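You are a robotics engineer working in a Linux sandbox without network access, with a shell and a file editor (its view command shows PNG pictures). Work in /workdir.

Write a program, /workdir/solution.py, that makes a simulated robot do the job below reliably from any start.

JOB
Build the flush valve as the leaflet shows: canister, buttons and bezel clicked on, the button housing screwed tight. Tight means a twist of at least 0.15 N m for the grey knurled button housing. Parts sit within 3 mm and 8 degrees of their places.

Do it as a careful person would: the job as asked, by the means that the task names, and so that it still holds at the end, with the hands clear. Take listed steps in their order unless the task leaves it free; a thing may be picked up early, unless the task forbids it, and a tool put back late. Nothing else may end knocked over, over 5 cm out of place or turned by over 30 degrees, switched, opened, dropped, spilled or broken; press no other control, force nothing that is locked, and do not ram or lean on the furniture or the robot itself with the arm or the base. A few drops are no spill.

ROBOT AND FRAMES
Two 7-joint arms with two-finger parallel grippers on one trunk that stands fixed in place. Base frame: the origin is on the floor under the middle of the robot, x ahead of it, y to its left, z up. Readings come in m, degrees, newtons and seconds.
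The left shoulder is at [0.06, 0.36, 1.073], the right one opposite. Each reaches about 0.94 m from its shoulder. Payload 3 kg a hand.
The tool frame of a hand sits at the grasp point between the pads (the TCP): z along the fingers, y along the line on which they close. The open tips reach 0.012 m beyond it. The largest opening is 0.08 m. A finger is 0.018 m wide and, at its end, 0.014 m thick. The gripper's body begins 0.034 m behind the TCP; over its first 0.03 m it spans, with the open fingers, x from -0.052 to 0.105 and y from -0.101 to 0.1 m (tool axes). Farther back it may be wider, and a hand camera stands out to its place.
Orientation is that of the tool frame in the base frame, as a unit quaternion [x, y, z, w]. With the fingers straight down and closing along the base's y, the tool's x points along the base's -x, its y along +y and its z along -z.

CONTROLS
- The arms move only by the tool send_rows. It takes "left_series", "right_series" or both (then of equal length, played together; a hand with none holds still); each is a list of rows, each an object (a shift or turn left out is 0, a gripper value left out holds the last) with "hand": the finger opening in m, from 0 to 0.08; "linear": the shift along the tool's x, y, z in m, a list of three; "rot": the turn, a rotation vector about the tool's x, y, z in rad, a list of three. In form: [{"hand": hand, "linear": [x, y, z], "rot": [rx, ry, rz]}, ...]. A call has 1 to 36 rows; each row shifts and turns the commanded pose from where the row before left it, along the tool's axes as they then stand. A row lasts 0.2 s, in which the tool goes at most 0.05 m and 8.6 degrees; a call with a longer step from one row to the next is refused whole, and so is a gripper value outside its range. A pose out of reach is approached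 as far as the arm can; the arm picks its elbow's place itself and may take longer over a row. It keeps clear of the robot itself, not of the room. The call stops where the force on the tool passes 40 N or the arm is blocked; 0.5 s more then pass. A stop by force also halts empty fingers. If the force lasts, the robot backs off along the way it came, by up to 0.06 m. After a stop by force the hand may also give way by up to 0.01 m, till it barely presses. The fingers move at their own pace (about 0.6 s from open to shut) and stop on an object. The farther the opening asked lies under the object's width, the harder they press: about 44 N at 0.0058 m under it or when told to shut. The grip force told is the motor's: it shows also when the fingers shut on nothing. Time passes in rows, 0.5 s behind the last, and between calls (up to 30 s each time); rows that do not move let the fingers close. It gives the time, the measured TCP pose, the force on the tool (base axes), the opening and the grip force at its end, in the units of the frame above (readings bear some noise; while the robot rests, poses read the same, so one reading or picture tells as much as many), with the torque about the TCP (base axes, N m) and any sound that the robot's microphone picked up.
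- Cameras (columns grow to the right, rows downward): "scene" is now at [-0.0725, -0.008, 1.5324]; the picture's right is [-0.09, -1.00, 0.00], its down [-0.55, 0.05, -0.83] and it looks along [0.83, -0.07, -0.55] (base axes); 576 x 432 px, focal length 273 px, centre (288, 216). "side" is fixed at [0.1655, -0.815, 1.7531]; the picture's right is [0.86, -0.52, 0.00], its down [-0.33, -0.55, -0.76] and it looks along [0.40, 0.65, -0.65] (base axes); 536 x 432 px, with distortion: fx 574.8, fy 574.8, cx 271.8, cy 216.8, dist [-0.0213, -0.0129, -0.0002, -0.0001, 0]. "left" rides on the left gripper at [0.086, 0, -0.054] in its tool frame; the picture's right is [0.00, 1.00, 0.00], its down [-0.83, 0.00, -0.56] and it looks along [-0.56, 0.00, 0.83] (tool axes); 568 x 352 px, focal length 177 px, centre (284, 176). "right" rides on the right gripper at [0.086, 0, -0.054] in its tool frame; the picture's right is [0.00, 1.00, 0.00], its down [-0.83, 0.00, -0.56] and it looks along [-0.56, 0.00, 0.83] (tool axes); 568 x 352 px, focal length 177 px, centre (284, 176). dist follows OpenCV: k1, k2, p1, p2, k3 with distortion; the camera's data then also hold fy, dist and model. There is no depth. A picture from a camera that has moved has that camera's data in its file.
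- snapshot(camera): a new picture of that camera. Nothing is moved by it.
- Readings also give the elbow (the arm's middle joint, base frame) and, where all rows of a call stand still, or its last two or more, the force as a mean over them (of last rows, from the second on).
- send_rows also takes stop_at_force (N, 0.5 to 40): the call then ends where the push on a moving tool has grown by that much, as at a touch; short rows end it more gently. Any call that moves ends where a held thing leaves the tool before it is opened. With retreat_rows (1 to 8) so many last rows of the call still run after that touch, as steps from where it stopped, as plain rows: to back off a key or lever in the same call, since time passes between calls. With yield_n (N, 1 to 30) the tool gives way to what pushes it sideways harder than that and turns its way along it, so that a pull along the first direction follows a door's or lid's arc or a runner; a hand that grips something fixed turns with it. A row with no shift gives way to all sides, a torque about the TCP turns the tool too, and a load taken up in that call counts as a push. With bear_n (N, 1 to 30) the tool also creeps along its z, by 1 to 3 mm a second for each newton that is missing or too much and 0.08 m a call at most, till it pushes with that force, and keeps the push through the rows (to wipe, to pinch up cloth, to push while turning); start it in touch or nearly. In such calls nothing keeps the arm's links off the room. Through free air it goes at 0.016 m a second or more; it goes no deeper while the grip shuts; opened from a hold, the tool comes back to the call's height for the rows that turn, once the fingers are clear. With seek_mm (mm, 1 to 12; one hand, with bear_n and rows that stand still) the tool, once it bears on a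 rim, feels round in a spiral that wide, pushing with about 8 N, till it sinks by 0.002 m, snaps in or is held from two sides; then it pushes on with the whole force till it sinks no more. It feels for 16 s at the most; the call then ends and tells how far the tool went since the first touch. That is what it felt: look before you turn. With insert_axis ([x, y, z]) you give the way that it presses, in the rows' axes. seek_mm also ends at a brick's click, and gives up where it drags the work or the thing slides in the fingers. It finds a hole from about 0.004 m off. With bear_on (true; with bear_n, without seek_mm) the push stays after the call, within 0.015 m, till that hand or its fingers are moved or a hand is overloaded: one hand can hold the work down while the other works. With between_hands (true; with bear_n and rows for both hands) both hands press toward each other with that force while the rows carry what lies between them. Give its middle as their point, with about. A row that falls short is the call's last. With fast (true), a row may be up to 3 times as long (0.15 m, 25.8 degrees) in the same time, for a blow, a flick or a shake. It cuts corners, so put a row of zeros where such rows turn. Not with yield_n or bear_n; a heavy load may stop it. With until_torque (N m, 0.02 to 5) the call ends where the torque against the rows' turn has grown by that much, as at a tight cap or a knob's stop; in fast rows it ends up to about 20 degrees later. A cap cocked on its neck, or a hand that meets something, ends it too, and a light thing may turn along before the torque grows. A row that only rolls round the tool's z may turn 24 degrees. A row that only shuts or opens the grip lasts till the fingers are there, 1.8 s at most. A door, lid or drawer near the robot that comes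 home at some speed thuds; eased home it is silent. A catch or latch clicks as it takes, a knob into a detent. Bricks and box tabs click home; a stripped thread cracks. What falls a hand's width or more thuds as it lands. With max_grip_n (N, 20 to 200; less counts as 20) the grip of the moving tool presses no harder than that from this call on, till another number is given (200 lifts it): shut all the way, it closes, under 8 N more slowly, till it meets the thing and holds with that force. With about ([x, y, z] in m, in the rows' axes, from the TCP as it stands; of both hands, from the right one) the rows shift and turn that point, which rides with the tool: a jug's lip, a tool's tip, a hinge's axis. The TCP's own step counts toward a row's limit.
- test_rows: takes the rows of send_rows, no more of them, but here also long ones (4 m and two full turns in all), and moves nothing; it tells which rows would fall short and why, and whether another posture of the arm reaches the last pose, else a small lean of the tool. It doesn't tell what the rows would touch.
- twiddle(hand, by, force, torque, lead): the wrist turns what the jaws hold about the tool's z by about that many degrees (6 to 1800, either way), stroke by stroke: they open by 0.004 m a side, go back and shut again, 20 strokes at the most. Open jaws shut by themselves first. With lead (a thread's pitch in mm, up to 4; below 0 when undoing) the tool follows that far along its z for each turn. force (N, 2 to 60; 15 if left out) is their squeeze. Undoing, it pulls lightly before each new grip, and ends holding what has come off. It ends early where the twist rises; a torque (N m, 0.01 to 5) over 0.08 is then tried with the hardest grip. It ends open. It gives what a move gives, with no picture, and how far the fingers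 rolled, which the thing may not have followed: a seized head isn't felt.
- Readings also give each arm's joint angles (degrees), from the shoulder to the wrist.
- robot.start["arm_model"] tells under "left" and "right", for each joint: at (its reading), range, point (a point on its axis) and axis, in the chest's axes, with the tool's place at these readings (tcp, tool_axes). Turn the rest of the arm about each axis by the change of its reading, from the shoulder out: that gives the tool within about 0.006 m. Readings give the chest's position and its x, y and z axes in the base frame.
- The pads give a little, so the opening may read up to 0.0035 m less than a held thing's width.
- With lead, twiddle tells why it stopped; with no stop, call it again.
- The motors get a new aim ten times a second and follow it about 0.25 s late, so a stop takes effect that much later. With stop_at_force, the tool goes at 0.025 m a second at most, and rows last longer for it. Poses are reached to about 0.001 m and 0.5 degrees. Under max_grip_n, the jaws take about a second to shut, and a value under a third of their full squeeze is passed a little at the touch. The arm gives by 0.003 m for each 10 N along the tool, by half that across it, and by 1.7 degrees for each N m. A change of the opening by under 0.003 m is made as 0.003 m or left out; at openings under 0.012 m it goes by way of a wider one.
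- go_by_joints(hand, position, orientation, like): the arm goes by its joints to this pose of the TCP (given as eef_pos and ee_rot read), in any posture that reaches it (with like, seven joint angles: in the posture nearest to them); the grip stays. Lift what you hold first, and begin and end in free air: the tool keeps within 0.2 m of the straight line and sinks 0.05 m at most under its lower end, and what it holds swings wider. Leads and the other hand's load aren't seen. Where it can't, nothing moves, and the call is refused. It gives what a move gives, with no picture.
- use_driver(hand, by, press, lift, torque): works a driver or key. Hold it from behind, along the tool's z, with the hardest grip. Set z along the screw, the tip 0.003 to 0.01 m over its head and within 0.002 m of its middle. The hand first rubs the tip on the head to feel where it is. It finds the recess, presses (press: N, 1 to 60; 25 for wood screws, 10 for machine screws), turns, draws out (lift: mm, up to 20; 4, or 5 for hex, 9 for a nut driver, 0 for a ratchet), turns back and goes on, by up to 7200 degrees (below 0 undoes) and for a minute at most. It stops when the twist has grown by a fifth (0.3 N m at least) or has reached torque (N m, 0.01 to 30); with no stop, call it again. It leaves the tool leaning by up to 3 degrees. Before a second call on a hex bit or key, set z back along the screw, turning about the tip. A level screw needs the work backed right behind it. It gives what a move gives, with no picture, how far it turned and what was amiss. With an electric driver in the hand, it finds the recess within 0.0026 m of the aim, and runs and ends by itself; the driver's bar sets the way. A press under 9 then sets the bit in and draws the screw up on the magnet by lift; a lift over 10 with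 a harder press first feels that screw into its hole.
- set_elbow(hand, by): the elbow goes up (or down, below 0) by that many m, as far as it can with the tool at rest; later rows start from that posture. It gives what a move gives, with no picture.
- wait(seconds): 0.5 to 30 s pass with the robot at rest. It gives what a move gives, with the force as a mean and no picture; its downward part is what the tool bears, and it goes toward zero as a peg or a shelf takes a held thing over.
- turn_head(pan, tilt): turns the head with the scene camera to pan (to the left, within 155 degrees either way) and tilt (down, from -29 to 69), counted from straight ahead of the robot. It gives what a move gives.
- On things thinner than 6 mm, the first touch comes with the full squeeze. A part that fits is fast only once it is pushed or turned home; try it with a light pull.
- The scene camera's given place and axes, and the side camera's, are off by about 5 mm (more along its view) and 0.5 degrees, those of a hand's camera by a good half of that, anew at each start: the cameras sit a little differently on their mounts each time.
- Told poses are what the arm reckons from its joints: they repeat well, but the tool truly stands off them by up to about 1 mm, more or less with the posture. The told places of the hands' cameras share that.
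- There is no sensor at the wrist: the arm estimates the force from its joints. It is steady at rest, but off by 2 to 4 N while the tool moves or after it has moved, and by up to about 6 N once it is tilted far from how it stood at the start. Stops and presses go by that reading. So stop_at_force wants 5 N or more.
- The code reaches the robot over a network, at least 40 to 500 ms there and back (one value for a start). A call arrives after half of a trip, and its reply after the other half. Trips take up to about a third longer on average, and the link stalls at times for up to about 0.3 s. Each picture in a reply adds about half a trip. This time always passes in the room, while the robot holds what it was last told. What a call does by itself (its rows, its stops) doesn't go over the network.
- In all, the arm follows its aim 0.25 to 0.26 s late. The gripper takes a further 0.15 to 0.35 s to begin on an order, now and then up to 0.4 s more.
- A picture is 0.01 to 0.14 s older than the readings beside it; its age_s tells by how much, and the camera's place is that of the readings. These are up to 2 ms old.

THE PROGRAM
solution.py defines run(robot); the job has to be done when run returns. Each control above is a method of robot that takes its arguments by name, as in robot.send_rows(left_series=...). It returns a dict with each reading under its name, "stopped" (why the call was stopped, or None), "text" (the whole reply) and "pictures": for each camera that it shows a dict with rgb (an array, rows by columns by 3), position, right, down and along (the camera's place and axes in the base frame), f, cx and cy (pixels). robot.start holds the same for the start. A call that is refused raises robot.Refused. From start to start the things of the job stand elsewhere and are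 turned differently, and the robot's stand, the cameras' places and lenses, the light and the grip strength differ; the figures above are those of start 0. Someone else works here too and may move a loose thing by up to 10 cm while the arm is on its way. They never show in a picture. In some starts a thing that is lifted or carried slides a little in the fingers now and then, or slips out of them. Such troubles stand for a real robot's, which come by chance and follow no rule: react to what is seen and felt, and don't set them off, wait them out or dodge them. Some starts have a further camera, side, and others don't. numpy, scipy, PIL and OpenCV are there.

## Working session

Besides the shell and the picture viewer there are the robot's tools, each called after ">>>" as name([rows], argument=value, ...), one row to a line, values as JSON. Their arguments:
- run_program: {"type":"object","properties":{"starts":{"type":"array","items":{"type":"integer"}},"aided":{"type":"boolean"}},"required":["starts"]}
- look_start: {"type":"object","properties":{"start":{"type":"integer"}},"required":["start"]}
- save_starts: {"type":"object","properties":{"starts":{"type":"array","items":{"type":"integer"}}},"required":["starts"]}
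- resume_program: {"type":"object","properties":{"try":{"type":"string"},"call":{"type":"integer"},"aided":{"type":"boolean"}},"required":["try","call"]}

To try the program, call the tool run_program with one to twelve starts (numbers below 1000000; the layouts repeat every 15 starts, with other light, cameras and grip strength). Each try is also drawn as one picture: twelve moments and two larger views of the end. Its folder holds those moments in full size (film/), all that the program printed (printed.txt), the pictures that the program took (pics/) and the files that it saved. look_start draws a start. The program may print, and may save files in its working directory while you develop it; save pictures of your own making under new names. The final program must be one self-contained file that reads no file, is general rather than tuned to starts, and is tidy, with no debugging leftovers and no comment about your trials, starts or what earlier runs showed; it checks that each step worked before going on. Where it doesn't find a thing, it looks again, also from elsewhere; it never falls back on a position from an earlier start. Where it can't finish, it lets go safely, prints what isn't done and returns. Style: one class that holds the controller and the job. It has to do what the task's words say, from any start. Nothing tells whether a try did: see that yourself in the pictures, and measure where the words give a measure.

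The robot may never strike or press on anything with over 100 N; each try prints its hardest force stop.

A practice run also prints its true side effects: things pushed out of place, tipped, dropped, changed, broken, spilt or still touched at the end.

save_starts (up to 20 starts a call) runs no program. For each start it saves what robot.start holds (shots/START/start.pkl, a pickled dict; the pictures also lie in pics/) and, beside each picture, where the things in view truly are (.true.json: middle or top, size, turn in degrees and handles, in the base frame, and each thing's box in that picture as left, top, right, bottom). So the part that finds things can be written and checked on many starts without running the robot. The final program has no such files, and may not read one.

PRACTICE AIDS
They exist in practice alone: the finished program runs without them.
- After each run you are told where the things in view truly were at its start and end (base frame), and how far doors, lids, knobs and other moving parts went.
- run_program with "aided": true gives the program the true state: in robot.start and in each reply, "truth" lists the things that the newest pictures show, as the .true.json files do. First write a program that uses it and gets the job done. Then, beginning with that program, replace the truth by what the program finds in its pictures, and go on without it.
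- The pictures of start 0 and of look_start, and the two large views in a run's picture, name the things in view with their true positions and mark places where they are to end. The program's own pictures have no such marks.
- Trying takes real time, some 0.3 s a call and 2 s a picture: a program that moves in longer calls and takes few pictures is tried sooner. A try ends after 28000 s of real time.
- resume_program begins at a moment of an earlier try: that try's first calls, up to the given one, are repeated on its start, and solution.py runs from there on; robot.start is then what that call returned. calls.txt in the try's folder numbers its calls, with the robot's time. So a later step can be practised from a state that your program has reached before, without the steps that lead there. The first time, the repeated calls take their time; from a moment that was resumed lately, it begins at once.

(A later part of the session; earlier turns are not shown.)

View /tmp/ends.png

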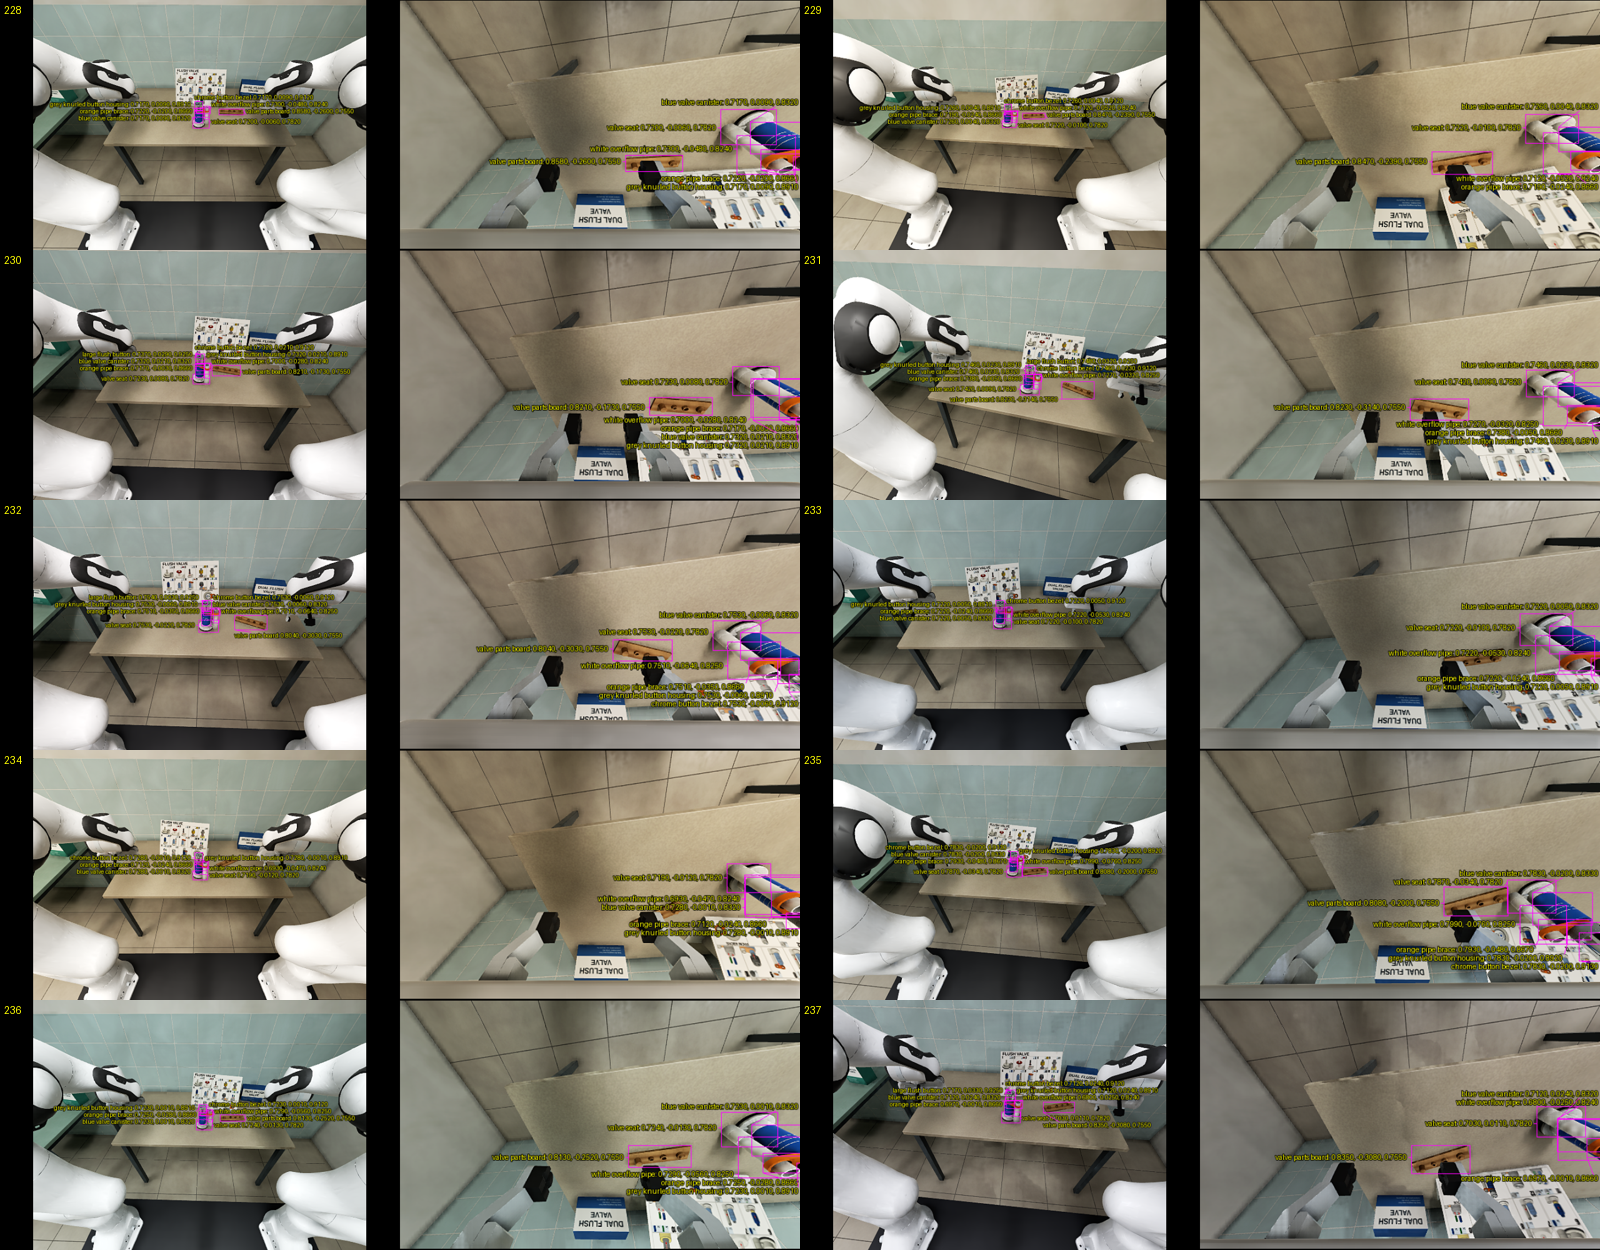

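```bash
cd /workdir && cmp solution.py final_v4.py && echo same && python -m py_compile solution.py && wc solution.py && grep -nE "open\(|truth|pickle|imwrite|\.save\(|np\.load|start [0-9]|TODO|debug" solution.py | head -20; grep -nE "^class |^def " solution.py; ls -la /tmp/ends.png; ls runs | tail -12
```

```text
same
 1628 11044 88340 solution.py
108:def pose(p, R=None):
117:def apply(T, points):
121:def invert(T):
125:def shifted(T, by):
129:def turn(rotvec):
133:def yawed(degrees):
137:def yaw_of(T):
141:def tilt_of(T):
145:def heading_along(T):
150:def toppled(T):
154:def askew(T):
158:def leaning(name, T):
162:def spun(things, about, degrees):
167:def difference(A, B):
172:def wrap(degrees, period=360):
176:def hand_axes(heading, pitch=0.0):
181:def bearing(hand, p):
185:def lean_of(T):
191:def wrist_roll(hand, T):
197:def heading_of(hand, T):
202:def upright(hand, p, heading, symmetry=360):
208:def nearest_hand(p):
213:def posture(hand, T):
234:def spare_reach(hand, T):
238:def within_reach(hand, T):
245:def grid(xs, ys, zs):
249:def table_cells(middle, depth, width):
255:def gripper_points(opening):
268:def inside_gripper(points, opening):
274:def middle_of(name, T):
278:def lowest(name, T):
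282:def lying_pose(name, p, heading):
288:def jolted(name, T, dice):
297:def apart(name, T, things):
305:def touches(name, points, margin):
312:def inside_part(name, points):
323:def height_of(name):
327:def radius_of(name):
333:def hull_points(name):
341:def core_points(name):
349:def outline(name, eye, every):
371:def edge_offsets(image, pixels, normals, window):
387:def edge_strength(image):
393:def ring_support(field, radius):
404:def side_view(name, heading):
416:def peaks_of(scores, count):
423:class Trouble(Exception):
427:class ValveBuilder:
1627:def run(robot):
-rw-r--r-- 1 agent agent 2532435 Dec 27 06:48 /tmp/ends.png
059_start226
059_start227
060_start228
060_start229
060_start230
060_start231
060_start232
060_start233
060_start234
060_start235
060_start236
060_start237
```

View /tmp/ends.png

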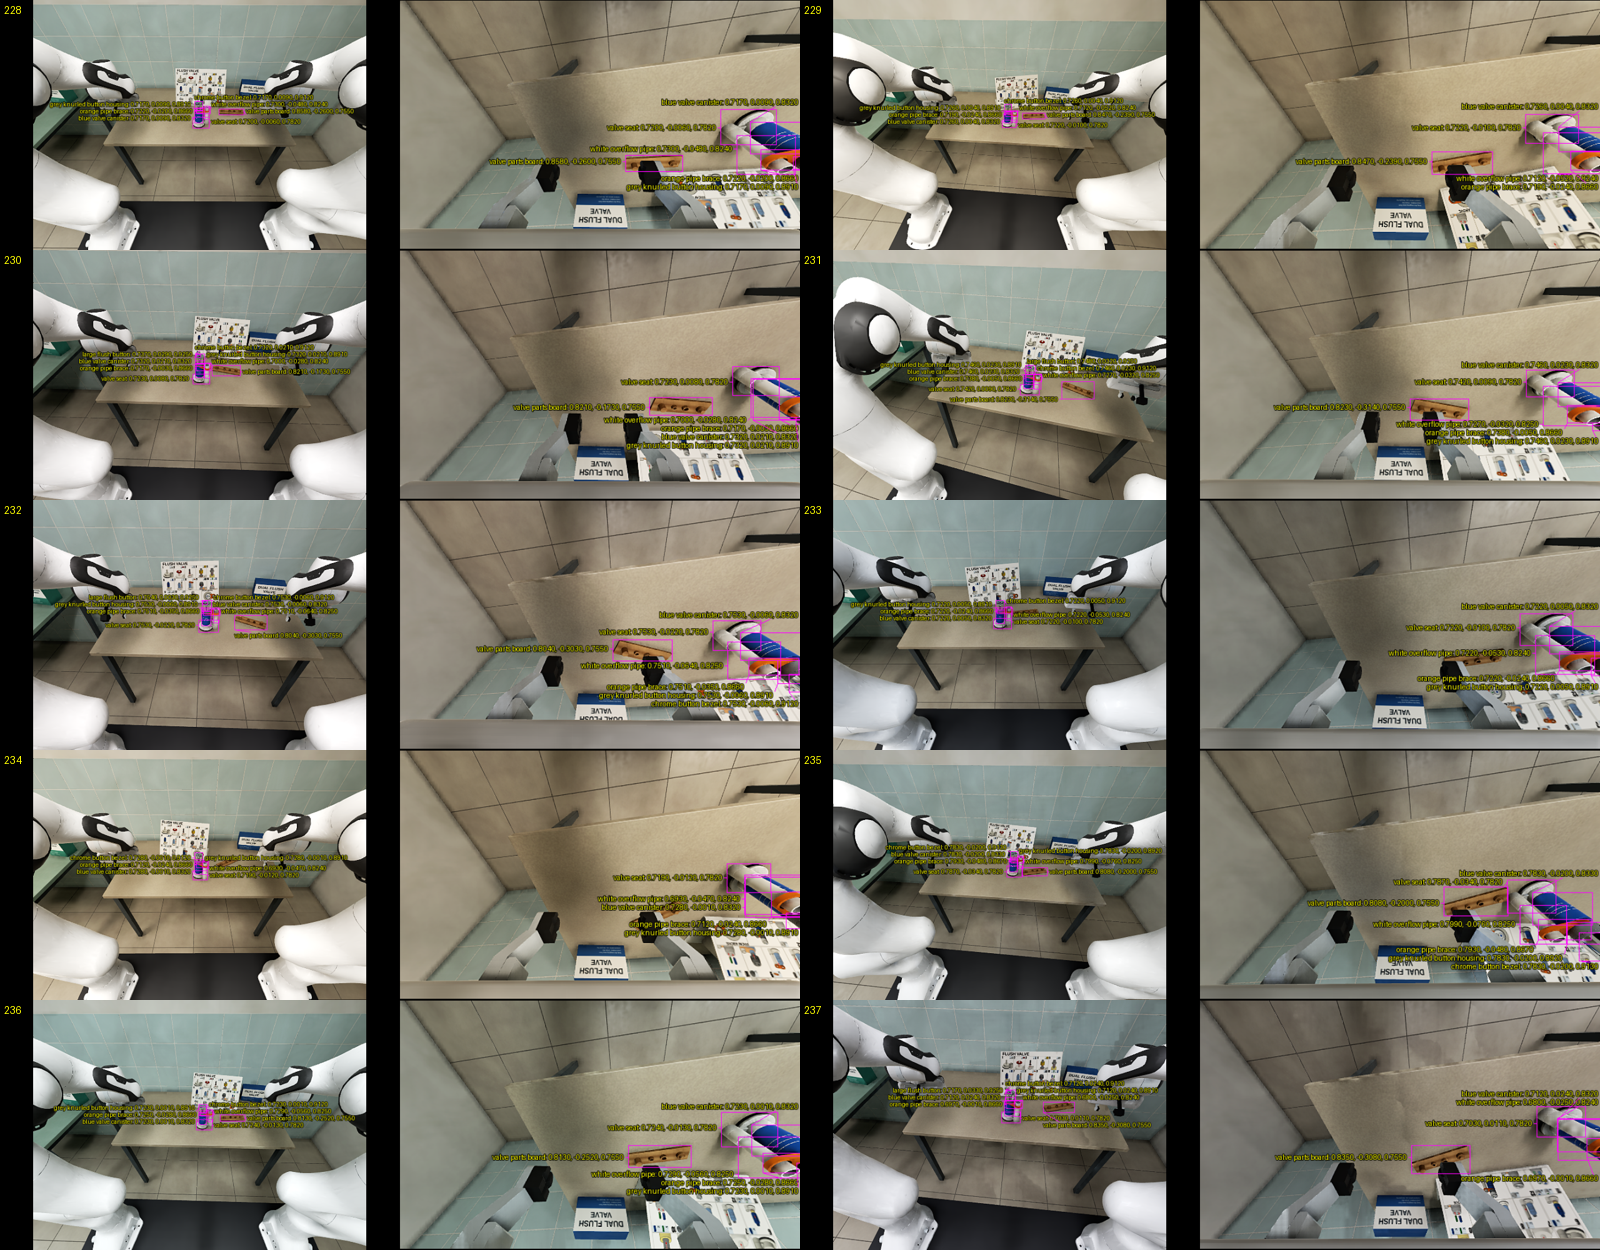

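```bash
cd /workdir && for d in runs/060_start*; do echo "== $d"; cut -c1-220 $d/printed.txt | head -20; done; grep -nE "twiddle|until_torque|TIGHT|torque" solution.py | head -20
```

```text
== runs/060_start228
brace: the brace slipped out of the fingers
green rod: the green rod slipped out of the fingers
The flush valve is built.
== runs/060_start229
The flush valve is built.
== runs/060_start230
The flush valve is built.
== runs/060_start231
The flush valve is built.
== runs/060_start232
blue rod: the blue rod slipped out of the fingers
The flush valve is built.
== runs/060_start233
canister: the canister is not where it was
The flush valve is built.
== runs/060_start234
The flush valve is built.
== runs/060_start235
bezel: the bezel slipped out of the fingers
bezel: the left arm stopped: it fell short
bezel: the left arm stopped: stopped in row 17 (left hand): the force on the tool passed its limit at 42 N (the readings are from after the stop); the commanded pose is now the measured one
bezel: the left arm stopped: stopped in row 2 (left hand): the force on the tool passed its limit at 52 N (the readings are from after the stop); the commanded pose is now the measured one
bezel: the bezel is not where it was
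bezel: the right arm stopped: it fell short
bezel: the right arm stopped: it fell short
bezel: no arm can take the bezel where it is
giving up on the bezel
Not done: bezel.
== runs/060_start236
brace: the brace slipped out of the fingers
brace: the brace slipped out of the fingers
bezel: the fingers did not shut on the bezel
The flush valve is built.
== runs/060_start237
tube: the tube does not sit in the fingers as it should
tube: there was no free spot for the tube
The flush valve is built.
101:THREAD_TURN, THREAD_LENGTH, TIGHT, BRACE_DRAG = 733, 0.006, 0.4, 13
1495:        while len(twists) < 3 or np.mean(twists[-2:]) < min(np.median(twists[:4]), 0.12) + TIGHT:
1508:                self.twist(hand, min(room, 100, THREAD_TURN - 23 - self.turned), 8, until_torque=0.45)
```

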